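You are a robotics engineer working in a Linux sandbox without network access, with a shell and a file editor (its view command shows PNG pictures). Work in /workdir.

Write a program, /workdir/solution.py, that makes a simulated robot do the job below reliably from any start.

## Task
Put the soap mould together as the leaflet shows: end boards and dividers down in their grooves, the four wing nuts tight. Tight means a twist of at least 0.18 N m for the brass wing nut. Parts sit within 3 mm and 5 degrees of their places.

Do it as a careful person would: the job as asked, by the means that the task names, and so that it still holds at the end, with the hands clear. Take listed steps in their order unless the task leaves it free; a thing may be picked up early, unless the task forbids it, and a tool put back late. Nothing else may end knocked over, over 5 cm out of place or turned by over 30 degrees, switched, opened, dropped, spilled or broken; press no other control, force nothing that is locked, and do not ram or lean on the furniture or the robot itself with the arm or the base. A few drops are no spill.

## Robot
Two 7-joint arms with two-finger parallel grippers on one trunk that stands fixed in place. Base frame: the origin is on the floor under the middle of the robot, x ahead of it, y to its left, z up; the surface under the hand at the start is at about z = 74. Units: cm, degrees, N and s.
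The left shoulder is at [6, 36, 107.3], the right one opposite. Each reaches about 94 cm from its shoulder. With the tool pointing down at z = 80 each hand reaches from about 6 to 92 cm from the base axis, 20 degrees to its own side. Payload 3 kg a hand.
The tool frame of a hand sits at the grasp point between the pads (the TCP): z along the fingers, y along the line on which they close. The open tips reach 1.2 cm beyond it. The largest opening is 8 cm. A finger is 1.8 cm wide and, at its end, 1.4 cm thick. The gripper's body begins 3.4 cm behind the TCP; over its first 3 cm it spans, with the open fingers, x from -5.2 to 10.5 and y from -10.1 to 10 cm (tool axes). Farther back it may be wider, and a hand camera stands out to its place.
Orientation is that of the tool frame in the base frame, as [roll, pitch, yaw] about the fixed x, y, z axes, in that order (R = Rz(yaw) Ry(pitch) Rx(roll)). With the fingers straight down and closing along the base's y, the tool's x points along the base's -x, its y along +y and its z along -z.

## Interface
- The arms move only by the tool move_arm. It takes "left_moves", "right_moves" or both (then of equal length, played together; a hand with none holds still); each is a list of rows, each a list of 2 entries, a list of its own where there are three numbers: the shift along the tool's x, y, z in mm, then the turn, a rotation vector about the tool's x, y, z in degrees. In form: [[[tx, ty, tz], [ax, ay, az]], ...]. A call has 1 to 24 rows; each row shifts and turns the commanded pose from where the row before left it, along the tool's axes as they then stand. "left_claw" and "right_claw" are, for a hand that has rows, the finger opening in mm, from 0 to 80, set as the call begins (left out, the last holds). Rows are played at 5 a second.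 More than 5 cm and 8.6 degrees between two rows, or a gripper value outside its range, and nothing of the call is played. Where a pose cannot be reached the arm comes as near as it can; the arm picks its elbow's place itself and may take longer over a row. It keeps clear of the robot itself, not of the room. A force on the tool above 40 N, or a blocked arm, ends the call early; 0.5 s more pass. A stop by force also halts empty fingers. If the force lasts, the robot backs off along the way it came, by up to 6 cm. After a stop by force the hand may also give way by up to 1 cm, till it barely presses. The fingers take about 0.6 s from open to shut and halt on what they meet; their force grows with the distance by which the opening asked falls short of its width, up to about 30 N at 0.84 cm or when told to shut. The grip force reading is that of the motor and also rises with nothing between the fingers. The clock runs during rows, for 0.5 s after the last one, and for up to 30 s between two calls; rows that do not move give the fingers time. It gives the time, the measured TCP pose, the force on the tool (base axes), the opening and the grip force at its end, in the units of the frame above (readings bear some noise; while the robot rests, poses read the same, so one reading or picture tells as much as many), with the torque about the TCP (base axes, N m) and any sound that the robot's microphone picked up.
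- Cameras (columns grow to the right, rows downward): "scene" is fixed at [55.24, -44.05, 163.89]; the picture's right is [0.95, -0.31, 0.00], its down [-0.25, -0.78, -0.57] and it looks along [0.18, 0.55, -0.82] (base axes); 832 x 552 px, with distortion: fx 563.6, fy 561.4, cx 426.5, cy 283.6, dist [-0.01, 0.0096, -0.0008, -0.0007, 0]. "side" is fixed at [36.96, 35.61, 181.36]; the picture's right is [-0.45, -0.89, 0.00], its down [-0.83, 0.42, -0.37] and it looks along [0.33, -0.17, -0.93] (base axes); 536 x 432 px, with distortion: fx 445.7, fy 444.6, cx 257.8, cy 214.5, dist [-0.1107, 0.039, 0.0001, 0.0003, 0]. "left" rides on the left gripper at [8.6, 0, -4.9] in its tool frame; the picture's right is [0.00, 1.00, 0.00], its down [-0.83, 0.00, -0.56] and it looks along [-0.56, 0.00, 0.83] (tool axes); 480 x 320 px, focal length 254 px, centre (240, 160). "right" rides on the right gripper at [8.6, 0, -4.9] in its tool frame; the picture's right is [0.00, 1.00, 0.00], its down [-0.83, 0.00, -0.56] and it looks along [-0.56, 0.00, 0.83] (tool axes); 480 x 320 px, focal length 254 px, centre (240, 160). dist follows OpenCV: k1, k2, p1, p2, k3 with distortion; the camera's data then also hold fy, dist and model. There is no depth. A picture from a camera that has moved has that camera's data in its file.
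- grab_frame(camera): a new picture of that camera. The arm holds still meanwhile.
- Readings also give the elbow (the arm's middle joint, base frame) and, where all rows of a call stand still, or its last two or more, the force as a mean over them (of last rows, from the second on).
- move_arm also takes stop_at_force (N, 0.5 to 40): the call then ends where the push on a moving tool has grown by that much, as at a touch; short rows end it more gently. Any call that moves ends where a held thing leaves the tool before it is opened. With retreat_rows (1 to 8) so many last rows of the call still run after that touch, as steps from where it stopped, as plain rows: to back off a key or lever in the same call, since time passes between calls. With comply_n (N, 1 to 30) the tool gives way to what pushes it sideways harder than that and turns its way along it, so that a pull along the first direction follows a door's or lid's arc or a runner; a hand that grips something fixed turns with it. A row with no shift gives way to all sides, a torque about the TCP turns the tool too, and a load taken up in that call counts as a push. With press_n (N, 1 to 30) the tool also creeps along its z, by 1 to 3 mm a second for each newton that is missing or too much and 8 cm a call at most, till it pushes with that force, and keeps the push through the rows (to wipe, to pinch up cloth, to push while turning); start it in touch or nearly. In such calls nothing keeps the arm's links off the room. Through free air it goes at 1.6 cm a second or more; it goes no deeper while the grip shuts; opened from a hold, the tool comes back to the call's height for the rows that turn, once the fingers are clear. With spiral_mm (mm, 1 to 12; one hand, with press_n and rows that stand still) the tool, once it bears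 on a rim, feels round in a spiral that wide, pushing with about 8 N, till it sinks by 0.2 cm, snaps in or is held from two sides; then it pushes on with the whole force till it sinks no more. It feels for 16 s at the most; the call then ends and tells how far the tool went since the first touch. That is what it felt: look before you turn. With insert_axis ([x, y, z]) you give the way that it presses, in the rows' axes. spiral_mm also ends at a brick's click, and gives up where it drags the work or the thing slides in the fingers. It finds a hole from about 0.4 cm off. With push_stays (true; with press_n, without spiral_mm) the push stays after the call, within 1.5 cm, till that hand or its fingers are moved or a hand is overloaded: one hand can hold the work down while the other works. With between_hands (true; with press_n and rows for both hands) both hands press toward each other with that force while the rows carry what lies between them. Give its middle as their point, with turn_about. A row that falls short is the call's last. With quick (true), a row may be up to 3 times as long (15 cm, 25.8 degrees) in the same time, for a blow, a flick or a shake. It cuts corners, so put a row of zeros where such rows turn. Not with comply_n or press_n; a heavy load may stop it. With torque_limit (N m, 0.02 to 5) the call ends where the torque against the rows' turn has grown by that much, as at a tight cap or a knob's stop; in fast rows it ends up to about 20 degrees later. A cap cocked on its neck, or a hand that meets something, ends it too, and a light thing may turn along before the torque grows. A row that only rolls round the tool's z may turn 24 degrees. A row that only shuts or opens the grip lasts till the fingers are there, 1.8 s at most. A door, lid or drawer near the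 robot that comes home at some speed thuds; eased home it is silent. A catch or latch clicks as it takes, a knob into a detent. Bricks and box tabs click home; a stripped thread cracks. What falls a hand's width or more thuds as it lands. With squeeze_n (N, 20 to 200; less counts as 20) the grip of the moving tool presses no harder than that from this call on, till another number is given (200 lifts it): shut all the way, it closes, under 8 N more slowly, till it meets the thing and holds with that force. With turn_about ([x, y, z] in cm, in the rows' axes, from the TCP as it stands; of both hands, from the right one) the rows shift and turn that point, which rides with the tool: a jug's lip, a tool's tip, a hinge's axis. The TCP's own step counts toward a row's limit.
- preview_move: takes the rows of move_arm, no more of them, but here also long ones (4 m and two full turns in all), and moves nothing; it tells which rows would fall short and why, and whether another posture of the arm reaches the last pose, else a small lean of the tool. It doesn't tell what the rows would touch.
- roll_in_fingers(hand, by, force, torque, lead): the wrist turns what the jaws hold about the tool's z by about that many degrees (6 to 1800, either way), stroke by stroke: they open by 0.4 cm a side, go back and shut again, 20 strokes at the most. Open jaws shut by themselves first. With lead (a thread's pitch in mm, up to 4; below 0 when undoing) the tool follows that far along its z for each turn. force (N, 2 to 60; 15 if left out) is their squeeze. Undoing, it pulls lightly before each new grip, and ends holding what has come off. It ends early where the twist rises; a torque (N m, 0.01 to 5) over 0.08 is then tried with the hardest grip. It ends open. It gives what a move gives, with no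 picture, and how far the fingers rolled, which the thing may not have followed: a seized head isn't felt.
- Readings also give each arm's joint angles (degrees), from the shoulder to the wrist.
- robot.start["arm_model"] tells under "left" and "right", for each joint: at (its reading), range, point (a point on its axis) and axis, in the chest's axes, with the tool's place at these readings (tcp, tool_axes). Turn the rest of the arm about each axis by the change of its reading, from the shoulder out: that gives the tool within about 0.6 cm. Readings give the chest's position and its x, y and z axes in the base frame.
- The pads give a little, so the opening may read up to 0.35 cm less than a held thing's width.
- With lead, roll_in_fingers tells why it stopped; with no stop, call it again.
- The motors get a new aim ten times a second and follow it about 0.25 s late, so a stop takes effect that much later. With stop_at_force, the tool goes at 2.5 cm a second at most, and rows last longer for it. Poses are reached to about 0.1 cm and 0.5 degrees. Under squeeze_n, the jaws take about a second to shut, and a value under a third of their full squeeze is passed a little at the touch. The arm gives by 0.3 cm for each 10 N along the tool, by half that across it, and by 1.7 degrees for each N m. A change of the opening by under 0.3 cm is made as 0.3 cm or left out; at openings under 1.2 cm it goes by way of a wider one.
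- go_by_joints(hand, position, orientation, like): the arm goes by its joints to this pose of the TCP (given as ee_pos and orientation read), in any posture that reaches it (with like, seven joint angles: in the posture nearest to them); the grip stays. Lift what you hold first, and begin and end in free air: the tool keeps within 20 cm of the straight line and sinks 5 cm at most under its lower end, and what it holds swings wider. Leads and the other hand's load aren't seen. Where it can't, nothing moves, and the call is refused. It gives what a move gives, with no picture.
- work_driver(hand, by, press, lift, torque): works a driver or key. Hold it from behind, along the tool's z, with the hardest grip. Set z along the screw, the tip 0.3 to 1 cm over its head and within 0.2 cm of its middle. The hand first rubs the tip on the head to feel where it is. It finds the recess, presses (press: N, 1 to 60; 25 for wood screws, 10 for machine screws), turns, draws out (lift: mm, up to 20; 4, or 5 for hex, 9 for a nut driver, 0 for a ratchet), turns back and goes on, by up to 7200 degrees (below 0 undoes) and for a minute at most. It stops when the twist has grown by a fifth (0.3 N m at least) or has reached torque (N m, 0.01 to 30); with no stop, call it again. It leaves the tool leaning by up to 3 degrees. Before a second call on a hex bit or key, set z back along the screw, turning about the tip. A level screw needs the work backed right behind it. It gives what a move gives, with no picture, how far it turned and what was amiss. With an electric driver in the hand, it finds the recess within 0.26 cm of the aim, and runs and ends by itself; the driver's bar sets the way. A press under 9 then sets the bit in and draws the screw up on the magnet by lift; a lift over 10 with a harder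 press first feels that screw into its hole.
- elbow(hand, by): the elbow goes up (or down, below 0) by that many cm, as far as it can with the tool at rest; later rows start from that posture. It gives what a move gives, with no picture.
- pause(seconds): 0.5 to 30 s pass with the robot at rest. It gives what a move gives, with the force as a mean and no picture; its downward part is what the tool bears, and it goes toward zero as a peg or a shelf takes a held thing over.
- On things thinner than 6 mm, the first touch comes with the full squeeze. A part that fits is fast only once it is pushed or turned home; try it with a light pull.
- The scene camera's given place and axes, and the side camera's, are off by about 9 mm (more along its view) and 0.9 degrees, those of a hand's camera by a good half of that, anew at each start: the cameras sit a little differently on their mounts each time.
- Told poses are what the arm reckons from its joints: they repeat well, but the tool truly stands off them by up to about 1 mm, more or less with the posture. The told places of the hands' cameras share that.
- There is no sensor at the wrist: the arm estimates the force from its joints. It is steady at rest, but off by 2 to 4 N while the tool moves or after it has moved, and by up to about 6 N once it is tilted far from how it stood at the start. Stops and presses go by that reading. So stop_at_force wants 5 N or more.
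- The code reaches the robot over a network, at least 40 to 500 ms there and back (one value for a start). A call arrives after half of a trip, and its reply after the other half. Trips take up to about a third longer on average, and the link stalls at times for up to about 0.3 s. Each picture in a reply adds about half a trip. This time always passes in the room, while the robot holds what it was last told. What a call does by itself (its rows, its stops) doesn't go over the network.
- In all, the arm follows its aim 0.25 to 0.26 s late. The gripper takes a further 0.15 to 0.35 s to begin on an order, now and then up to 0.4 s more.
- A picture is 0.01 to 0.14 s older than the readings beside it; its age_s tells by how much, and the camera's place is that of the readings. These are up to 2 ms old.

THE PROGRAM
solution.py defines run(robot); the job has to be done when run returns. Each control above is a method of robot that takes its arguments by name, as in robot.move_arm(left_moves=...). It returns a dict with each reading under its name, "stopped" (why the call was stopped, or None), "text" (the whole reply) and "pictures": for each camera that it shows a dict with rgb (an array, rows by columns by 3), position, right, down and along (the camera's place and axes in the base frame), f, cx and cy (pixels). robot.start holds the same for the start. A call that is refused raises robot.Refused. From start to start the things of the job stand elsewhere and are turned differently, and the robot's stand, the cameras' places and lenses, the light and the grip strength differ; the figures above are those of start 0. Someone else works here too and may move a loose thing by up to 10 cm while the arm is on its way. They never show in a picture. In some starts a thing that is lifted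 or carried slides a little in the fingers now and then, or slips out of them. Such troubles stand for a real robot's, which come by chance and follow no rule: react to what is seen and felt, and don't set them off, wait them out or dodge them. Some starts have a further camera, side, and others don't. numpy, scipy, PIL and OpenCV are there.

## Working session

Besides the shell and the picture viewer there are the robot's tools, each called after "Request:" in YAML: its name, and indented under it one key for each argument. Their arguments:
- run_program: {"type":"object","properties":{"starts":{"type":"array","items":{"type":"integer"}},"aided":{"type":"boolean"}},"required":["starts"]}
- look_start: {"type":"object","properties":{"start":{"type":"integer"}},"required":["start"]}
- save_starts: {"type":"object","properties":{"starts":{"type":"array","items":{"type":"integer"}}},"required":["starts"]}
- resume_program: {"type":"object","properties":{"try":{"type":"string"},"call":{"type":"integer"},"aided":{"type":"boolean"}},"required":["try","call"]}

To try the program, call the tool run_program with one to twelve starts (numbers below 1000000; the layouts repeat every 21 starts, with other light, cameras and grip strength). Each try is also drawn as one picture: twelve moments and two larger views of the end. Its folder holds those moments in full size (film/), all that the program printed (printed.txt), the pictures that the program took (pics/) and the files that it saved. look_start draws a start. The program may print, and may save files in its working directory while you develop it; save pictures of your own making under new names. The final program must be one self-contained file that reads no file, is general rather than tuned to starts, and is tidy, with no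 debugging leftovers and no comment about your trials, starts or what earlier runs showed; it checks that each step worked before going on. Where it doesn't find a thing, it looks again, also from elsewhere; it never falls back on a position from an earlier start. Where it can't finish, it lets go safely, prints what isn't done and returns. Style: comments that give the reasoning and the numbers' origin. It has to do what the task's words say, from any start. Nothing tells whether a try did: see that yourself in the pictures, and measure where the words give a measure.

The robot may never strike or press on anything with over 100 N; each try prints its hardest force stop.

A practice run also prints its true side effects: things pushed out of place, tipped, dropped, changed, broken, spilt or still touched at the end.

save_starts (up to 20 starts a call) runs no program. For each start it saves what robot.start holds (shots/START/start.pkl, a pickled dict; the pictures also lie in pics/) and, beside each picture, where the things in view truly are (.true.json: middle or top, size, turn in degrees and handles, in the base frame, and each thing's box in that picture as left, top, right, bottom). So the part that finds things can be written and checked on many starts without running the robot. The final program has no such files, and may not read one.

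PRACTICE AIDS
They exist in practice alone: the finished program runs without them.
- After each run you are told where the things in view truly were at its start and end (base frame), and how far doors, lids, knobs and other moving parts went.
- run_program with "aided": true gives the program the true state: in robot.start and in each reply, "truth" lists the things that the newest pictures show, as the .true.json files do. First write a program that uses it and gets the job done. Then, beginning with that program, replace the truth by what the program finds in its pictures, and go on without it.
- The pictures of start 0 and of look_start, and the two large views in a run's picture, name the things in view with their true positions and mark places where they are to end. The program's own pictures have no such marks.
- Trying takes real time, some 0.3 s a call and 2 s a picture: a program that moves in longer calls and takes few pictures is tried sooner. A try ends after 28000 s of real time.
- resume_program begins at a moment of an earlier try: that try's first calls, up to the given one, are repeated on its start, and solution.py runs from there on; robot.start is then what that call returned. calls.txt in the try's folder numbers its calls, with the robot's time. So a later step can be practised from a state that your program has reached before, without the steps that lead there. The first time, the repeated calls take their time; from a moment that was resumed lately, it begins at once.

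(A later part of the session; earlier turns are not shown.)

```bash
cd /workdir; cat src/f_bench.py; cat dev/t_nuts.py; (cd dev; OMP_NUM_THREADS=1 nohup python3 t_nuts.py > /tmp/t_nuts.out 2>&1 &)
```

```text
# ---------------------------------------------------------------- what stands where
# The share of met edges is 0.8 or more for a part that is there, and mostly under 0.5 for a wrong guess.
FOUND = 0.62
# Less will do for a part that turns out to be just where it was; an empty place gives under 0.3.
STILL_THERE = 0.45
HALF_TURN = Pose.flat(0, 0, 0, 180)
PARTS = {BASE: 1, BLOCK: 1, SIDE: 2, END: 2, DIVIDER: 4, NUT: 4}
STUDS = np.array([[x, y, STUD_HEIGHT] for x in (-STUD_X, STUD_X) for y in (-STUD_Y, STUD_Y)])


def standing(x, y, yaw):
    return Pose.flat(x, y, TABLE, yaw)


def upside_down(shape):
    return Pose([0, 0, shape.high[2]], turn([0, 180, 0]))


def side_seat(k):
    """In the base's frame; the grooves face inward."""
    return Pose.flat(0, (-STUD_Y, STUD_Y)[k], BASE_SIZE[2], 180 * k)


def board_seat(k):
    return Pose([GROOVE_X[k], 0, BASE_SIZE[2]])


def nut_seats(k):
    """A nut may point any way on its stud, and be up to 7 mm short of the rim."""
    return [Pose.flat(*STUDS[k, :2], RIM - TABLE + 0.2, yaw) for yaw in range(0, 180, 15)]


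def slot(k):
    return Pose([SLOT_X[k], 0, SLOT_FLOOR])


def circle_points(radius):
    return np.insert(circle(0, 0, radius), 2, 0, axis=1)


class Bench:
    """The table and the things on it."""

    def __init__(self):
        self.coarse, self.fine = Grid(0.5), Grid(0.2)
        self.things = []
        self.front = self.right = self.left = self.backdrop = None

    def all(self, shape):
        return [thing for thing in self.things if thing.shape is shape]

    def loose(self, shape):
        return [thing for thing in self.all(shape) if thing.seat is None]

    def seated(self, shape):
        return {thing.seat: thing for thing in self.all(shape) if thing.seat is not None}

    def missing(self, shape):
        return PARTS[shape] - len(self.all(shape))

    def at(self, pose):
        return any(np.linalg.norm(thing.pose.p - pose.p) < 1.5 for thing in self.things)

    @property
    def base(self):
        return next(iter(self.all(BASE)), None)

    @property
    def block(self):
        return next(iter(self.all(BLOCK)), None)

    @property
    def state(self):
        """The base's x, y and yaw."""
        return np.append(self.base.pose.p[:2], self.base.pose.yaw)

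    @property
    def skyline(self):
        """The top of the tallest thing in the work area, which as a rule is a divider in the mould."""
        return max([TAB_TOP] + [solid[:, 2].max() for thing in self.scene() for solid in thing.solids()])

    def scene(self, holder=None):
        return [t for t in self.things if t.holder in (None, holder)]

    def mould(self):
        """The base and what has been put on it."""
        return [self.base] + [t for t in self.things if t.seat is not None]

    def rack(self):
        """The block and the boards that are still in it."""
        return self.all(BLOCK) + [t for t in self.things if t.racked]

    def inside(self, xy):
        """How far a place lies inside the table's edges."""
        x, y = xy[..., 0], xy[..., 1]
        return np.minimum.reduce([x - self.front, y - self.right, self.left - y])

    def find_table(self, views):
        """Its edges, where the grey top gives way to the orange floor, and the things along its back."""
        grid = self.fine
        filled = evidence(views, 'filled', TABLE, grid)
        xs, ys = grid.xy[:, 0, 0], grid.xy[0, :, 1]
        bare_rows = np.median(filled[:, np.abs(ys - 5) < 45], axis=1) < -0.5
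        self.front = xs[bare_rows.argmax()]
        strip = filled[(xs > self.front + 3) & (xs < self.front + 18)]
        bare_columns = ndimage.binary_opening(np.percentile(strip, 30, axis=0) < -0.8, np.ones(10))
        self.right, self.left = ys[bare_columns][[0, -1]]
        # The leaflet leans back by 30 degrees from its white lower edge; the job's parts end at about x = 90.
        white = ndimage.binary_opening(evidence(views, 'board top', TABLE, grid) > 0, np.ones((3, 30)))
        behind = np.maximum.accumulate(white & (grid.xy[..., 0] > 88), axis=0)
        behind = ndimage.binary_dilation(behind, np.ones((5, 15))) | (grid.xy[..., 0] > 106)
        self.backdrop = TABLE + np.minimum(behind * 1.5 + behind.cumsum(0) * grid.cell / np.tan(np.radians(30)), 28)

    def places(self, views, material, z, shape, place, yaws, count):
        """Where a shape may be, going by where its material shows at height z."""
        grid = self.coarse if shape.high[0] > 10 else self.fine
        seen = evidence(views, material, z, grid, self.scene())
        # A side may stand out over the table's edge; the yellow tape along that edge would pass for brass.
        seen = np.where(self.inside(grid.xy) > {SIDE: -3.0, NUT: 2.8}.get(shape, 0.0), seen, np.float32(0))
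        found = candidates(shape.corners, place, seen, grid, 1.0 if shape is NUT else 1.5, yaws, count)
        return [pose for score, pose in found if score > 0.25]

    def add(self, shape, poses, views, freedom=STANDING, reaches=SEARCHING, others=(), least=FOUND):
        """Takes the guess that fits the views best as a new thing, if any fits and one is missing."""
        if not self.missing(shape):
            return None
        things = [Thing(shape, pose) for pose in poses]
        shares = [fit([thing], views, self.scene() + list(others), freedom, reaches) for thing in things]
        best = things[np.argmax(shares)]
        print('  add', shape.name, best.middle, np.round(shares, 2))  # DEV
        if max(shares) < least or any(np.linalg.norm(t.middle - best.middle) < 1.5 for t in self.things):
            return None
        self.things.append(best)
        return best

    def locate_mould(self, views, mould):
        """Moves the base, and what was on it when last seen, to where the views show it, the same way round."""
        base = mould[0]
        last = base.pose

        def guesses():
            # Its long edges are met anywhere along its length, and a fit draws it in from 1.5 cm only.
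            yield [last @ Pose([x, 0, 0]) for x in (0, 3, -3) if last]
            for z in (TABLE + 1, RIM - 2):
                yield self.places(views, 'filled', z, BASE, standing, np.arange(0, 180, 2), 3)
        parts = [(thing.shape, last.inverse() @ thing.pose) for thing in mould[1:]]
        # A side may have got on to its studs unnoticed.
        builds = [parts] + [parts + [(SIDE, side_seat(k))] for k in (0, 1) if last and len(parts) < 2]
        for poses in guesses():
            poses = [pose @ HALF_TURN if last and abs(wrap(pose.yaw - last.yaw)) > 90 else pose for pose in poses]
            groups = [[Thing(BASE, pose)] + [Thing(shape, pose @ place) for shape, place in build]
                      for pose in poses for build in builds]
            shares = [fit(group, views, self.things, reaches=SEARCHING) for group in groups]
            print('  base', [(g[0].pose.p - last.p)[:2].round(1).tolist() for g in groups[::len(builds)] if last], np.round(shares, 2))  # DEV
            if max(shares, default=0) > FOUND:
                base.pose = last or Pose()
                return place_together(mould, groups[np.argmax(shares)][0].pose)
        raise Failed('the base was not found')

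    def follow_mould(self, views, holder):
        """Finds the mould again while a hand holds a part."""
        known, mould = self.things, self.mould()
        self.things = [thing for thing in known if thing.holder == holder]
        try:
            self.locate_mould(views, mould)
        finally:
            self.things = known

    def find_block(self, views, last):
        """The light tops of its boards give it away; with few of them left, its own outline does."""
        def boards(pose):
            return [Thing(shape, pose @ slot(k)) for k, shape in enumerate(BOARDS)]

        def guesses():
            yield from [last] if last else []
            seen = evidence(views, 'board top', TABLE + SLOT_FLOOR + END_SIZE[2], self.fine, self.scene())
            seen[self.inside(self.fine.xy) <= 0] = 0
            solids = [board.solids()[0] for board in boards(Pose())]
            yield from (pose for _, pose in candidates(solids, standing, seen, self.fine, 1.5, np.arange(0, 180, 3), 3))
            yield from self.places(views, 'filled', TABLE + 1.5, BLOCK, standing, np.arange(0, 180, 2), 5)
        for pose in guesses():
            if block := self.add(BLOCK, [pose], views, others=boards(pose)):
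                every = boards(block.pose)
                for board in every:
                    others = [b for b in every if b is not board and not self.at(b.pose)]
                    if found := self.add(board.shape, [board.pose], views, IN_SLOT, SEARCHING[1:], others):
                        found.racked = True
                return

    def find_seated(self, views, shape, seats, before):
        """Parts of this shape in their seats, which are given by their numbers in the base's frame.

        `before` is what was on the base when it was last seen.
        """
        others = [thing for thing in before if shape is SIDE and thing.shape is not SIDE]
        for k, poses in seats.items():
            least = STILL_THERE if any(thing.shape is shape and thing.seat == k for thing in before) else FOUND
            self.add(shape, [self.base.pose @ pose for pose in poses], views, SEATED, SEARCHING[2:], others, least)
            for thing in self.loose(shape):
                if self.sits(thing, k):
                    thing.seat = k

    def sits(self, thing, k, within=0.28):
        """Whether a part is down in that seat; the task allows 3 mm. A nut need only be on its stud."""
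        place = self.base.pose.inverse() @ thing.pose
        if thing.shape is NUT:
            return np.linalg.norm(place.p[:2] - STUDS[k, :2]) < 0.4 and place.lean < 8
        seat = side_seat(k) if thing.shape is SIDE else board_seat(k)
        return np.linalg.norm(place.p - seat.p) < within and place.lean < 2.5

    def find_all(self, views):
        """Works out afresh where every part is, whatever has happened to it."""
        mould, last_block = self.mould() if self.base else [Thing(BASE, None)], self.block and self.block.pose
        known, self.things = self.things, []
        if self.front is None:
            self.find_table(views)
        try:
            self.locate_mould(views, mould)
        except Failed:
            self.things = known
            raise
        self.things, pose = mould[:1], mould[0].pose
        rim = np.linspace([-11, -0.3, SIDE_SIZE[2]], [11, -0.3, SIDE_SIZE[2]], 12)
        seats = {k: [side_seat(k)] for k in (0, 1) if coverage(views, 'beech top', (pose @ side_seat(k))(rim)) > 0.5}
        self.find_seated(views, SIDE, seats, mould[1:])
        framed = len(self.mould()) == 3
        grooves = {shape: {k: [board_seat(k)] for k in range(6) if framed and BOARDS[k] is shape}
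                   for shape in (DIVIDER, END)}
        for shape, seats in grooves.items():
            self.find_seated(views, shape, seats, mould[1:])
        if framed:
            brass = [coverage(views, 'brass', pose(stud + circle_points(0.6))) for stud in STUDS]
            self.find_seated(views, NUT, {k: nut_seats(k) for k in range(4) if brass[k] > 0.2}, mould[1:])
        self.find_block(views, last_block)
        if self.missing(SIDE):
            yaws = np.arange(0, 180, 1.5)
            for pose in self.places(views, 'beech top', TABLE + SIDE_SIZE[2], SIDE, standing, yaws, 4):
                # One that fits less well may rest on something, and is left to the wider search.
                self.add(SIDE, [pose, pose @ HALF_TURN], views, least=0.75)
        while self.missing(SIDE) and self.find_fallen(views, SIDE):
            pass
        self.find_nuts(views)
        for shape, seats in grooves.items():
            while self.missing(shape) and self.find_fallen(views, shape):
                # It may have hidden one that is in its grooves.
                self.find_seated(views, shape, seats, mould[1:])

    def find_fallen(self, views, shape):
        """A side or board that lies or leans anyhow, on the table or on the other things."""
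        def known_ground(points):
            backdrop = self.backdrop[tuple(np.moveaxis(self.fine.cells(points), -1, 0))]
            return (self.inside(points) > 0) & (backdrop < TABLE + 0.1)
        grid = self.coarse
        points = np.stack([grid.points(TABLE + z) for z in np.arange(-0.3, 30 if shape is SIDE else 16, grid.cell)], 2)
        votes = unexplained(views, shape, self.scene(), points, known_ground)
        votes[~known_ground(points) | (points[..., 2] < TABLE)] = -2
        poses = plate_poses(shape, votes, points[0, 0, 0], grid.cell)
        # Only a divider has a top, and only a side has two different faces.
        poses = [pose @ upside_down(shape) if shape is not DIVIDER and pose.lean > 90 else pose for pose in poses]
        poses += [pose @ HALF_TURN for pose in poses if shape is SIDE]
        # Grooves that face the table lie in the dark, and a third of the side's edges with them.
        return poses and self.add(shape, poses, views, ANYHOW, least=STILL_THERE if shape is SIDE else FOUND)

    def find_nuts(self, views):
        def guesses():
            yield from self.places(views, 'brass', TABLE + 0.6, NUT, lying_nut, np.arange(0, 360, 12), 8)
            yield from self.places(views, 'brass', TABLE + 1.0, NUT, standing, np.arange(0, 180, 12), 8)
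        for pose in guesses() if self.missing(NUT) else ():
            x, y, _ = Thing(NUT, pose).middle
            self.add(NUT, [lying_nut(x, y, pose.yaw, rest) for rest in NUT_RESTS] + [standing(x, y, pose.yaw)], views)
            if not self.missing(NUT):
                break
from lib import *
arms=[FakeArm('left'),FakeArm('right')]; ims=[]
class J(Job):
    def __init__(s,b): s.bench=b; s.arms=s.left,s.right=arms; s.tight=set(); s.unfinished=[]; s.log=[]; b.find_nuts=s.refind
    def refind(s,v): s.bench.things.append(s.new)
    def slide(s,arm,things,grip,poses): place_together(things,poses[-1]); s.log.append('slide'+str(tuple(int(x) for x in s.bench.state)).replace(' ','')); return True
    def take(s,arm,t,g): s.t=t; s.g=g; t.racked=False
    def insert(s,arm,k,seat,*a): s.t.seat=k; s.t.pose=s.bench.base.pose@seat
    def put_down(s,arm,goal):
        arm.look=lambda:None; t=s.t; q,st=arm.kinematics.solve([t.pose@s.g.pose])
        s.log.append(f"{arm.name[0]}{t.middle[:2].round().astype(int)}:t{np.linalg.norm((t.pose@s.g.pose).tool_lean):.0f},w{s.g.width},s{st[0]:.1f}"+('^' if goal.lean<60 else ''))
        s.new=Thing(NUT,standing(*goal.p[:2],goal.yaw) if goal.lean<60 else goal)
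    def start_thread(s,arm,k): s.t.seat=k; s.t.pose=s.bench.base.pose@nut_seats(k)[0]; s.tight.add(k); s.log.append(arm.name[0].upper())
for s in map(int,sys.argv[1:]) if sys.argv[1:] else range(21):
    j=J(true_bench(s)); t0=time.time()
    try: j.work()
    except Failed as e: j.log.append('FAILED '+str(e)); ims.append(draw(j.bench,[],4)); pickle.dump([(t.shape.name,t.pose.p,t.pose.R) for t in j.bench.things],open(f'/tmp/stuck_{s}.pkl','wb'))
    print(s,round(time.time()-t0),' '.join(j.log),flush=True)
if ims: Image.fromarray(np.vstack(ims)).save('/tmp/s.png')
```

```bash
cd /workdir; sleep 5; cat /tmp/t_nuts.out; sed -i 's/    def refind(s,v): s.bench.things.append(s.new)/    def refind(s,v): s.bench.things.append(s.new)\n    def find_mould(s,arm): pass\n    def relook(s,*a,**k): pass/' dev/t_nuts.py; pkill -f t_nuts.py; (cd dev; OMP_NUM_THREADS=1 nohup python3 t_nuts.py > /tmp/t_nuts.out 2>&1 &) ; cat dev/x7.py dev/x8.py dev/x2.py dev/harness.py; cat dev/lib.py
```

```text
Traceback (most recent call last):
  File "/workdir/dev/t_nuts.py", line 16, in <module>
    try: j.work()
         ~~~~~~^^
  File "/tmp/lib_src.py", line 1793, in work
    self.mount_sides()
    ~~~~~~~~~~~~~~~~^^
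  File "/tmp/lib_src.py", line 1911, in mount_sides
    self.bring_base_near(SIDE)
    ~~~~~~~~~~~~~~~~~~~~^^^^^^
  File "/tmp/lib_src.py", line 1824, in bring_base_near
    self.move_base(*(handle and route.steered(wishes) or self.plan_drag(route, task)))
    ~~~~~~~~~~~~~~^^^^^^^^^^^^^^^^^^^^^^^^^^^^^^^^^^^^^^^^^^^^^^^^^^^^^^^^^^^^^^^^^^^^
  File "/tmp/lib_src.py", line 1833, in move_base
    self.find_mould(arm)
    ~~~~~~~~~~~~~~~^^^^^
  File "/tmp/lib_src.py", line 1881, in find_mould
    arm.travel(Pose(place + 97 * UP, turn([0, 0, bearing + swing - arm.aim.tool_yaw]) @ arm.aim.R))
    ^^^^^^^^^^
AttributeError: 'FakeArm' object has no attribute 'travel'
def run(robot):
    job=begin(robot); rng=np.random.default_rng(int(abs(robot.start['left_ee_pos'][0])*1000))
    try:
        job.survey(); job.mount_sides(); job.bring_base_near(END); b=job.bench
        boards=b.loose(END)+b.loose(DIVIDER); rng.shuffle(boards); ks={END:[0,5],DIVIDER:[1,2,3,4]}
        for n,board in enumerate(boards[:4]):
            k=ks[board.shape].pop(rng.integers(len(ks[board.shape])))
            plan=job.choose(board,top_grips(board.shape),[b.base.pose@board_seat(k)@w for w in (Pose(),HALF_TURN)],job.arms[::-1])
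            if not plan: continue
            arm,grip,goal=plan; job.take(arm,board,grip)
            if n==0:
                seat=b.base.pose.inverse()@goal; job.insert(arm,k,seat,5.2,lambda v:job.between_grooves(arm,v,k)@Pose(R=seat.R)); continue
            top=arm.aim.at_height(arm.clear_height()); end=(goal@grip.pose).at_height(top.p[2]+.5)
            path=line(arm.aim,top,2.5); nl=len(path); path+=line(top,end,twist=arm.twist_to(end))
            cut=[rng.integers(2,nl+1),rng.integers(nl,len(path)-2),len(path)-rng.integers(0,3)][3-n]
            arm.play(path[:cut]); at=arm.pose.p; arm.play(path[cut:cut+3]+[(path[cut:cut+3] or path)[-1]]*2,claw=1.6)
            print('! drop',board.shape.name,cut,nl,len(path),at)
            arm.load=arm.hold=board.holder=None; b.things.remove(board); arm.move(arm.aim.raised(8))
        job.survey(); checkpoint(job)
    except Exception: print(traceback.format_exc()[-500:])
class Stop(Exception): pass
def run(robot):
    job=begin(robot,'/workdir/runs/056_start1017/state_266.pkl')
    job.unfinished=[]
    def stop(*a): raise Stop
    Job.insert_boards=stop
    try:
        job.right_side(job.bench.loose(SIDE)[0]); job.let_go()
        job.finish()
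    except Stop: print('[sides on]')
    except Exception: print(traceback.format_exc()[-700:])
def run(robot):
    job=begin(robot)
    try: job.finish()
    except Exception: print(traceback.format_exc()[-500:])


# ================= dev harness
import pickle,sys,os,time,io
np.set_printoptions(precision=2,suppress=True,linewidth=200)
class Proxy:
    def __init__(s,robot,n=0): s.r=robot; s.n=n; s.start=robot.start; s.Refused=robot.Refused; s.clock=0; s.truth={}
    def __getattr__(s,k):
        f=getattr(s.r,k)
        def g(**kw):
            s.n+=1; out=f(**kw); s.clock=out.get('clock',s.clock); s.last=out
            if k=='move_arm': s.lastmove=out
            return out
        return g
SHAPES=dict(BASE=BASE,SIDE=SIDE,END=END,DIVIDER=DIVIDER,NUT=NUT,BLOCK=BLOCK)
class Pk(pickle.Pickler):
    def persistent_id(s,o):
        if isinstance(o,Proxy): return 'robot'
        if isinstance(o,Shape): return [k for k,v in SHAPES.items() if v is o][0]
        if isinstance(o,type) and globals().get(o.__name__) is o and o.__module__==__name__: return 'class:'+o.__name__
        if isinstance(o,Grid): return 'grid:%r'%o.cell
class Un(pickle.Unpickler):
    def persistent_load(s,i):
        if i=='robot': return PROXY
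        if i.startswith('class:'): return globals()[i[6:]]
        if i.startswith('grid:'): return Grid(float(i[5:]))
        return SHAPES[i]
def dump(o,f):
    with open(f,'wb') as fh: Pk(fh).dump(o)
def load(f): return Un(open(f,'rb')).load()
def checkpoint(job,tag=''):
    dump((job,PROXY.n),f'state_{PROXY.n}.pkl'); print(f'[checkpoint {PROXY.n} t={PROXY.clock}] {tag}')
def begin(robot,state=None):
    global PROXY
    PROXY=Proxy(robot)
    if state:
        job,PROXY.n=load(state); return job
    return Job(PROXY)
import traceback
VERBOSE=True; OVERLAY=True; DUMP=True
def pstr(p): return f'{p.p} r{turn_vector(p.R if p.R[2,2]>-0.3 else p.R@np.diag([-1.,1,-1]))}'
_play=Arm.play
def play(self,poses,claw=None,**o):
    ok=_play(self,poses,claw,**o)
    if VERBOSE: print(f'{PROXY.n} t{PROXY.clock} {self.name[0]} {sys._getframe(1).f_code.co_name}<{sys._getframe(2).f_code.co_name} n{len(poses)} p{self.pose.p} e{self.pose.p-poses[-1].p} F{self.force} Tz{self.torque[2]} o{self.opening} q{self.joints.round().astype(int).tolist()}'.replace(', ',',')+(f' STOP {self.stopped[:70]}' if self.stopped else '')+''.join(' SOUND '+l for l in PROXY.lastmove['text'].split('\n') if 'sound' in l.lower() or 'hear' in l.lower()))
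    if ok and self.pose.distance(poses[-1])>0.7: print('SHORT',self.joints,PROXY.lastmove['text'][:700])
    return ok
Arm.play=play
_fit=fit
def fit(things,views,scene,freedom=STANDING,reaches=TRACKING):
    if len(views)==1 and DUMP:
        v=views[0]; v2=object.__new__(View); v2.__dict__={k:x for k,x in v.__dict__.items() if k not in('colours','materials','clear','dbg')}
        v2.rgb=None; blob=io.BytesIO(); Pk(blob).dump((things,v2,scene,freedom,reaches))
        if not hasattr(v,'saved'): v.saved=PROXY.n; v.count=0; cv2.imwrite(f'v_{v.saved:04d}.png',v.rgb[...,::-1])
        open(f'v_{v.saved:04d}_{v.count}.pkl','wb').write(blob.getvalue()); v.count+=1
    before=things[0].pose; sh=_fit(things,views,scene,freedom,reaches); t=things[0]
    if len(views)==1:
        if VERBOSE: print(f'    fit {t.shape.name}{"+%d"%(len(things)-1) if len(things)>1 else ""} {"held" if t.holder else ""} share {sh:.2f} {pstr(t.pose)} d{t.pose.p-before.p} {turn_vector(t.pose.R@before.R.T)}')
        if OVERLAY:
            v=views[0]
            if not hasattr(v,'dbg'): v.dbg=cv2.resize(v.rgb,None,fx=2,fy=2,interpolation=cv2.INTER_CUBIC); v.num=PROXY.n
            for th in things:
                i,o,g=edge_offsets(v,th,[x for x in scene if x not in things]+things,0.2)
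                for p,oo in zip(v.project(th.seen_from(v)(th.shape.points[i])),o):
                    cv2.circle(v.dbg,tuple(np.round((p+.5)*2-.5).astype(int)),1,(0,255,0) if abs(oo)<1.5 else (255,0,255),-1)
            cv2.imwrite(f'fit_{v.num:04d}.jpg',v.dbg[...,::-1])
    return sh
_find_all=Bench.find_all
def find_all(self,views):
    strip=[]
    for v in views:
        v2=object.__new__(View); v2.__dict__={k:x for k,x in v.__dict__.items() if k not in('colours','materials','clear','dbg')}; strip.append(v2)
    dump((strip,self),f'survey_{PROXY.n}.pkl'); t0=time.process_time()
    try: _find_all(self,views)
    finally: print(f'survey {PROXY.n} took {time.process_time()-t0:.1f}',[(t.shape.name,t.seat,t.middle.round(1).tolist()) for t in self.things])
Bench.find_all=find_all
def _wrap(name):
    f=getattr(Job,name)
    def g(self,*a,**k):
        print(f'== {name} {PROXY.n} t={PROXY.clock}',[x.shape.name if isinstance(x,Thing) else x.name if isinstance(x,(Arm,Shape)) else x for x in a if isinstance(x,(Thing,Arm,int,Shape))])
        if name in('mount_sides','insert_boards','fit_nuts','survey') and PROXY.n>5: dump((self,PROXY.n),f'state_{PROXY.n}.pkl')
        return f(self,*a,**k)
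    setattr(Job,name,g)
for _n in 'right_side fetch_side move_board insert_board make_room survey slide find_mould mount_sides insert_boards fit_nuts take insert move_nut start_thread screw_down let_go'.split(): _wrap(_n)
_print=print; _LOG=None
def print(*a,**k):
    global _LOG
    if _LOG is None: _LOG=open('log.txt','w')
    _print(*a,file=_LOG,flush=True)
    if a and isinstance(a[0],str) and (a[0].startswith('[') or a[0].startswith('!')) or sys._getframe(1).f_code.co_name in('run','finish','let_go'): _print(*a,f'({PROXY.n})')
import glob,sys,time,pickle
sys.path.insert(0,'/workdir/dev')
_src=''.join(open(f).read() for f in sorted(glob.glob('/workdir/src/*.py')))
open('/tmp/lib_src.py','w').write(_src)
exec(compile(_src,'/tmp/lib_src.py','exec'))
from data import *
np.set_printoptions(precision=3,suppress=True,linewidth=160)
from PIL import Image
cals=pickle.load(open('/workdir/dev/cals.pkl','rb'))
def cam(s,h):
    c=Camera(); p,R,w=cals[s,h]; c.offset=Pose(p,R); c.white=w; c.seated=True; return c
def sviews(s):
    d=survey(s); out=[]
    for h in('left','right'):
        c=cam(s,h); out+=[View(p,c,o) for p,o in d[h]]
    return out
def true_things(s):
    T=truth(s); o=[]
    x,y,z,a=T['mould base'][0]; o.append(Thing(BASE,Pose.flat(x,y,TABLE,a)))
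    for x,y,z,a in T['mould side']: o.append(Thing(SIDE,Pose.flat(x,y,TABLE,a)))
    x,y,z,a=T['slotted block'][0]; o.append(Thing(BLOCK,Pose.flat(x,y,TABLE,a)))
    for x,y,z,a in T['end board']: o.append(Thing(END,Pose.flat(x,y,TABLE+.8,a)))
    for x,y,z,a in T['mould divider']: o.append(Thing(DIVIDER,Pose.flat(x,y,TABLE+.8,a)))
    for x,y,z,a in T['brass wing nut']: o.append(Thing(NUT,lying_nut(x,y,a)))
    return o
class FakeArm:
    def __init__(s,name):
        d=survey(0)['start']; s.name=name; s.load=None
        s.kinematics=Kinematics(d['arm_model'][name],Pose(d['chest position'],np.array(d['chest axes']).T))
def true_bench(s):
    import os
    f=f'/tmp/table_{s}.pkl'; b=Bench()
    if not os.path.exists(f):
        b.find_table(sviews(s)); pickle.dump((b.front,b.right,b.left,b.backdrop),open(f,'wb'))
    b.front,b.right,b.left,b.backdrop=pickle.load(open(f,'rb'))
    b.things=true_things(s)
    return b
def draw(b,extra=(),scale=4):
    g=b.fine; im=np.full((int(66*scale),int(150*scale),3),120,np.uint8)
    P=lambda p:np.round((np.array([88-p[...,1],112-p[...,0]]).T)*scale).astype(np.int32)
    bd=cv2.resize(np.uint8((b.backdrop>74.1)|(b.inside(g.xy)<=0))[::-1,::-1],im.shape[1::-1]); im[bd>0]=60
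    for pts,col in extra: cv2.polylines(im,[P(np.array(pts))],True,col,1)
    for t in b.things:
        for so in t.solids(): cv2.fillConvexPoly(im,cv2.convexHull(P(so)),{'base':(90,50,40),'side':(230,180,120),'wing nut':(255,230,0),'slotted block':(70,40,30)}.get(t.shape.name,(255,255,255)))
    return im
SHAPES=dict(BASE=BASE,SIDE=SIDE,END=END,DIVIDER=DIVIDER,NUT=NUT,BLOCK=BLOCK)
class Un(pickle.Unpickler):
    def persistent_load(s,i):
        if i=='robot': return None
        if i.startswith('class:'): return globals()[i[6:]]
        if i.startswith('grid:'): return Grid(float(i[5:]))
        return SHAPES[i]
def load(f): return Un(open(f,'rb')).load()
def replay(run,n,k=0):
    things,v,scene,freedom,reaches=load(f'/workdir/runs/{run}/v_{n:04d}_{k}.pkl')
    v.rgb=cv2.imread(f'/workdir/runs/{run}/v_{n:04d}.png')[...,::-1].copy()
    return things,v,scene,freedom,reaches
def overlay(v,things,scene,z=3,reach=0.2):
    im=cv2.resize(v.rgb,None,fx=z,fy=z,interpolation=cv2.INTER_CUBIC)
    for th in things:
        i,o,g=edge_offsets(v,th,[x for x in scene if x not in things]+things,reach)
        for p,oo in zip(v.project(th.seen_from(v)(th.shape.points[i])),o):
            cv2.circle(im,tuple(np.round((p+.5)*z-.5).astype(int)),1,(0,255,0) if abs(oo)<1.5 else (255,0,255),-1)
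    return im
def pstr(p): return f'{p.p} r{turn_vector(p.R if p.R[2,2]>-0.3 else p.R@np.diag([-1.,1,-1]))}'
class Dry(Job):
    """Plans without a robot."""
    def __init__(s,b): s.bench=b; s.arms=s.left,s.right=[FakeArm('left'),FakeArm('right')]; s.tight=set(); s.unfinished=[]
def assemble(b,x,y,yaw,boards=True):
    b.base.pose=standing(x,y,yaw)
    for k,t in enumerate(b.all(SIDE)): t.seat=k; t.pose=b.base.pose@side_seat(k)
    if boards:
        for k,t in list(zip((0,5),b.all(END)))+list(zip((1,2,3,4),b.all(DIVIDER))): t.seat=k; t.pose=b.base.pose@board_seat(k)
    return b
```

```bash
cd /workdir; cp -r src /tmp/src_ctx13; cat /tmp/t_nuts.out | cut -c1-250; grep -n "STANDING\s*=\|SEATED\s*=\|ANYHOW\s*=\|IN_SLOT\s*=\|SEARCHING\s*=\|TRACKING" src/*.py | head; sed -n '/^def fit/,/^def [a-z]*(/p' src/e_find.py
```

```text
0 32 slide(59,9,-88) l[83 40]:t0,w3.8,s69.3 l[78 16]:t34,w3.8,s65.7^ L l[77 34]:t0,w3.8,s62.7 l[78 16]:t34,w3.8,s67.7^ L l[67 55]:t34,w3.8,s69.2^ L slide(69,38,0) l[91 13]:t45,w2.0,s71.3 l[60 58]:t34,w3.8,s63.7^ L
1 5 r[79 -4]:t10,w2.0,s70.1 r[ 68 -24]:t34,w3.8,s54.3^ L l[77  6]:t0,w2.0,s69.5 l[64 30]:t34,w3.8,s53.0^ L l[77 34]:t34,w3.8,s66.6^ L l[72 48]:t34,w3.8,s57.0^ L
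2 6 slide(61,4,89) l[79 30]:t34,w3.8,s64.3^ L l[78  1]:t10,w3.8,s68.2 l[60 32]:t34,w3.8,s53.2^ L l[73 33]:t0,w3.8,s59.8 l[74 30]:t34,w3.8,s63.6^ L l[71 65]:t0,w3.8,s63.3 l[74 30]:t34,w3.8,s65.7^ L
src/e_find.py:178:STANDING = (1.0, 1.0, 0.05, 0.0, 0.0, 6.0)
src/e_find.py:179:SEATED = (0.2, 0.2, 0.3, 0.5, 0.5, 3.0)
src/e_find.py:180:ANYHOW = (1.0, 1.0, 1.0, 15.0, 15.0, 15.0)
src/e_find.py:181:IN_SLOT = (0.5, 0.5, 0.05, 0.5, 0.5, 2.0)
src/e_find.py:182:SEARCHING, TRACKING = (1.5, 0.8, 0.4, 0.2), (0.5, 0.25, 0.15)
src/e_find.py:185:def fit(things, views, scene, freedom=STANDING, reaches=TRACKING):
def fit(things, views, scene, freedom=STANDING, reaches=TRACKING):
    """Moves the things, as one, till their edges meet those in the views.

    Returns the share of the expected edge points that are then met.
    """
    first = things[0]
    scene = [t for t in scene if t not in things] + things
    scale = np.r_[freedom[:3], np.radians(freedom[3:])]
    moved, share = np.zeros(6), 0.0
    for reach in reaches:
        # A held thing pivots between the pads.
        pivot = np.zeros(3) if first.holder else first.middle
        rows, offsets = [], []
        for view, thing in itertools.product(views, things):
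            index, offset, growth = edge_offsets(view, thing, scene, reach)
            growth = growth @ view.tool.R if first.holder else growth
            rows.append(np.c_[growth, np.cross(thing.pose(thing.shape.points[index]) - pivot, growth)])
            offsets.append(offset)
        rows, offsets = np.concatenate(rows), np.concatenate(offsets)
        found = np.isfinite(offsets)
        if found.sum() < 8:
            return 0.0
        J, offsets, step = rows[found] * scale, offsets[found], np.zeros(6)
        for tolerance in np.geomspace(max(1.0, np.median(np.abs(offsets)) * 2), 0.7, 6):
            weight = 1 / (1 + ((offsets - J @ step) / tolerance) ** 2)
            step = np.linalg.solve(J.T @ (weight[:, None] * J) + np.eye(6), J.T @ (weight * offsets) - moved)
        moved += step
        R = turn(np.degrees((step * scale)[3:]))
        for thing in things:
            thing.pose = Pose(pivot + (step * scale)[:3] - R @ pivot, R) @ thing.pose
        # An edge is met within a pixel and a half, or within a mm where that is more.
        slack = np.maximum(1.5, 0.1 * np.linalg.norm(rows[found, :3], axis=1))
        share = (np.abs(offsets - J @ step) < slack).sum() / max(len(found), 20)
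    return share
```

```bash
cd /workdir; cat /tmp/t_nuts.out | cut -c1-230; pgrep -fa t_nuts; diff -rq src /tmp/src_ctx13
```

```text
0 32 slide(59,9,-88) l[83 40]:t0,w3.8,s69.3 l[78 16]:t34,w3.8,s65.7^ L l[77 34]:t0,w3.8,s62.7 l[78 16]:t34,w3.8,s67.7^ L l[67 55]:t34,w3.8,s69.2^ L slide(69,38,0) l[91 13]:t45,w2.0,s71.3 l[60 58]:t34,w3.8,s63.7^ L
1 5 r[79 -4]:t10,w2.0,s70.1 r[ 68 -24]:t34,w3.8,s54.3^ L l[77  6]:t0,w2.0,s69.5 l[64 30]:t34,w3.8,s53.0^ L l[77 34]:t34,w3.8,s66.6^ L l[72 48]:t34,w3.8,s57.0^ L
2 6 slide(61,4,89) l[79 30]:t34,w3.8,s64.3^ L l[78  1]:t10,w3.8,s68.2 l[60 32]:t34,w3.8,s53.2^ L l[73 33]:t0,w3.8,s59.8 l[74 30]:t34,w3.8,s63.6^ L l[71 65]:t0,w3.8,s63.3 l[74 30]:t34,w3.8,s65.7^ L
3 34 slide(74,-3,15) l[69 10]:t0,w2.0,s60.5 slide(64,4,-88) l[64 42]:t34,w3.8,s51.8^ L l[89 15]:t30,w2.0,s70.6 l[76 30]:t34,w3.8,s61.3^ L l[78 12]:t0,w2.0,s68.6 l[76 30]:t34,w3.8,s66.5^ L slide(66,-2,-88) l[92 27]:t35,w2.0,s70.1 l
4 7 slide(61,3,91) l[86 31]:t10,w3.8,s70.3 l[72 30]:t34,w3.8,s68.2^ L l[75 23]:t0,w3.8,s62.9 l[72 30]:t34,w3.8,s65.2^ L l[69 55]:t0,w3.8,s57.5 l[72 30]:t34,w3.8,s67.5^ L l[64 28]:t0,w3.8,s50.9 l[72 30]:t34,w3.8,s65.1^ L
5 10 l[61 22]:t34,w3.8,s52.9^ l[68 25]:t0,w3.8,s55.5 slide(63,3,89) L l[80 30]:t34,w3.8,s67.7^ L l[88 18]:t30,w2.0,s68.7 l[76 30]:t34,w3.8,s63.7^ L l[75 23]:t20,w3.8,s70.3 l[76 30]:t34,w3.8,s67.3^ L
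6 7 slide(79,10,0) slide(63,4,88) l[82 62]:t10,w3.8,s70.5 l[80 28]:t34,w3.8,s66.4^ L l[77 -5]:t10,w2.0,s71.2 l[64 32]:t34,w3.8,s62.5^ L l[73 26]:t10,w3.8,s63.6 l[76 30]:t34,w3.8,s63.4^ L l[69 46]:t0,w3.8,s55.5 l[76 30]:t34,w3.8,s6
7 21 l[71 26]:t10,w3.8,s58.4 slide(62,4,92) l[62 34]:t34,w3.8,s56.2^ L l[87 27]:t10,w3.8,s70.3 l[64 32]:t34,w3.8,s58.4^ L l[77 28]:t34,w3.8,s59.8^ L slide(62,39,92) l[90 14]:t40,w2.0,s71.3 l[60 62]:t34,w3.8,s63.4^ L
8 11 l[77 35]:t0,w2.0,s63.1 slide(85,16,100) slide(81,20,106) l[62 17]:t0,w3.8,s51.5 l[66 23]:t0,w2.0,s53.5 l[68  6]:t10,w3.8,s61.1 slide(61,4,90) l[72 42]:t34,w3.8,s57.6^ L l[60 34]:t34,w3.8,s47.2^ L l[62 42]:t34,w3.8,s61.8^ L l[
9 10 l[84 23]:t10,w3.8,s68.7 slide(75,9,-172) l[61 22]:t0,w2.0,s49.8 l[68 -5]:t0,w3.8,s66.6 l[ 62 -12]:t34,w3.8,s62.2^ slide(61,4,-92) L l[66 54]:t34,w3.8,s62.8^ L l[60 50]:t34,w3.8,s48.6^ L l[71 49]:t34,w3.8,s61.2^ L
10 8 slide(61,3,-92) l[91 25]:t35,w2.0,s71.0 l[72 30]:t34,w3.8,s56.0^ L l[84 33]:t0,w3.8,s69.8 l[80 24]:t34,w3.8,s63.6^ L l[76 40]:t0,w3.8,s62.9 l[72 30]:t34,w3.8,s66.9^ L l[61 26]:t0,w3.8,s48.9 l[72 30]:t34,w3.8,s66.4^ L
11 25 l[59  5]:t0,w2.0,s53.6 slide(61,3,-89) l[60 30]:t34,w3.8,s59.7^ L l[89 23]:t20,w2.0,s70.3 l[60 30]:t34,w3.8,s59.8^ L l[76 22]:t0,w3.8,s62.9 l[60 30]:t34,w3.8,s59.8^ L slide(62,22,-85) r[87 -5]:t40,w2.0,s71.4 r[ 60 -24]:t34,w
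12 9 l[72 18]:t0,w2.0,s60.8 slide(61,9,98) l[76 32]:t34,w3.8,s64.6^ L l[83 29]:t0,w3.8,s69.4 l[78 26]:t34,w3.8,s63.7^ L l[83 20]:t10,w3.8,s69.2 l[78 26]:t34,w3.8,s67.3^ L l[77 19]:t0,w3.8,s65.1 l[78 26]:t34,w3.8,s63.5^ L
13 10 l[64 21]:t34,w3.8,s57.5^ l[70 10]:t34,w3.8,s67.3^ slide(61,3,89) L L l[89  7]:t35,w3.8,s71.5 l[70 30]:t34,w3.8,s62.7^ L l[79 29]:t0,w3.8,s66.0 l[70 30]:t34,w3.8,s62.5^ L
14 6 slide(61,4,-91) l[90 32]:t20,w2.0,s70.2 l[74 30]:t34,w3.8,s66.6^ L l[85 27]:t10,w3.8,s68.5 l[74 30]:t34,w3.8,s67.0^ L l[80 20]:t34,w3.8,s67.2^ L l[66 25]:t34,w3.8,s55.6^ L
15 5 slide(61,4,-91) l[90 29]:t34,w3.8,s69.5^ L l[77 22]:t0,w2.0,s64.6 l[80 24]:t34,w3.8,s67.1^ L l[71 28]:t0,w3.8,s58.3 l[74 30]:t34,w3.8,s65.6^ L l[64 36]:t34,w3.8,s56.7^ L
16 8 l[62 17]:t0,w3.8,s51.8 slide(61,7,-89) l[80 32]:t34,w3.8,s63.2^ L l[85 16]:t10,w3.8,s70.5 l[72 34]:t34,w3.8,s65.2^ L l[82 48]:t0,w3.8,s68.9 l[72 34]:t34,w3.8,s67.9^ L l[79 24]:t0,w3.8,s66.8 l[72 34]:t34,w3.8,s68.7^ L
```

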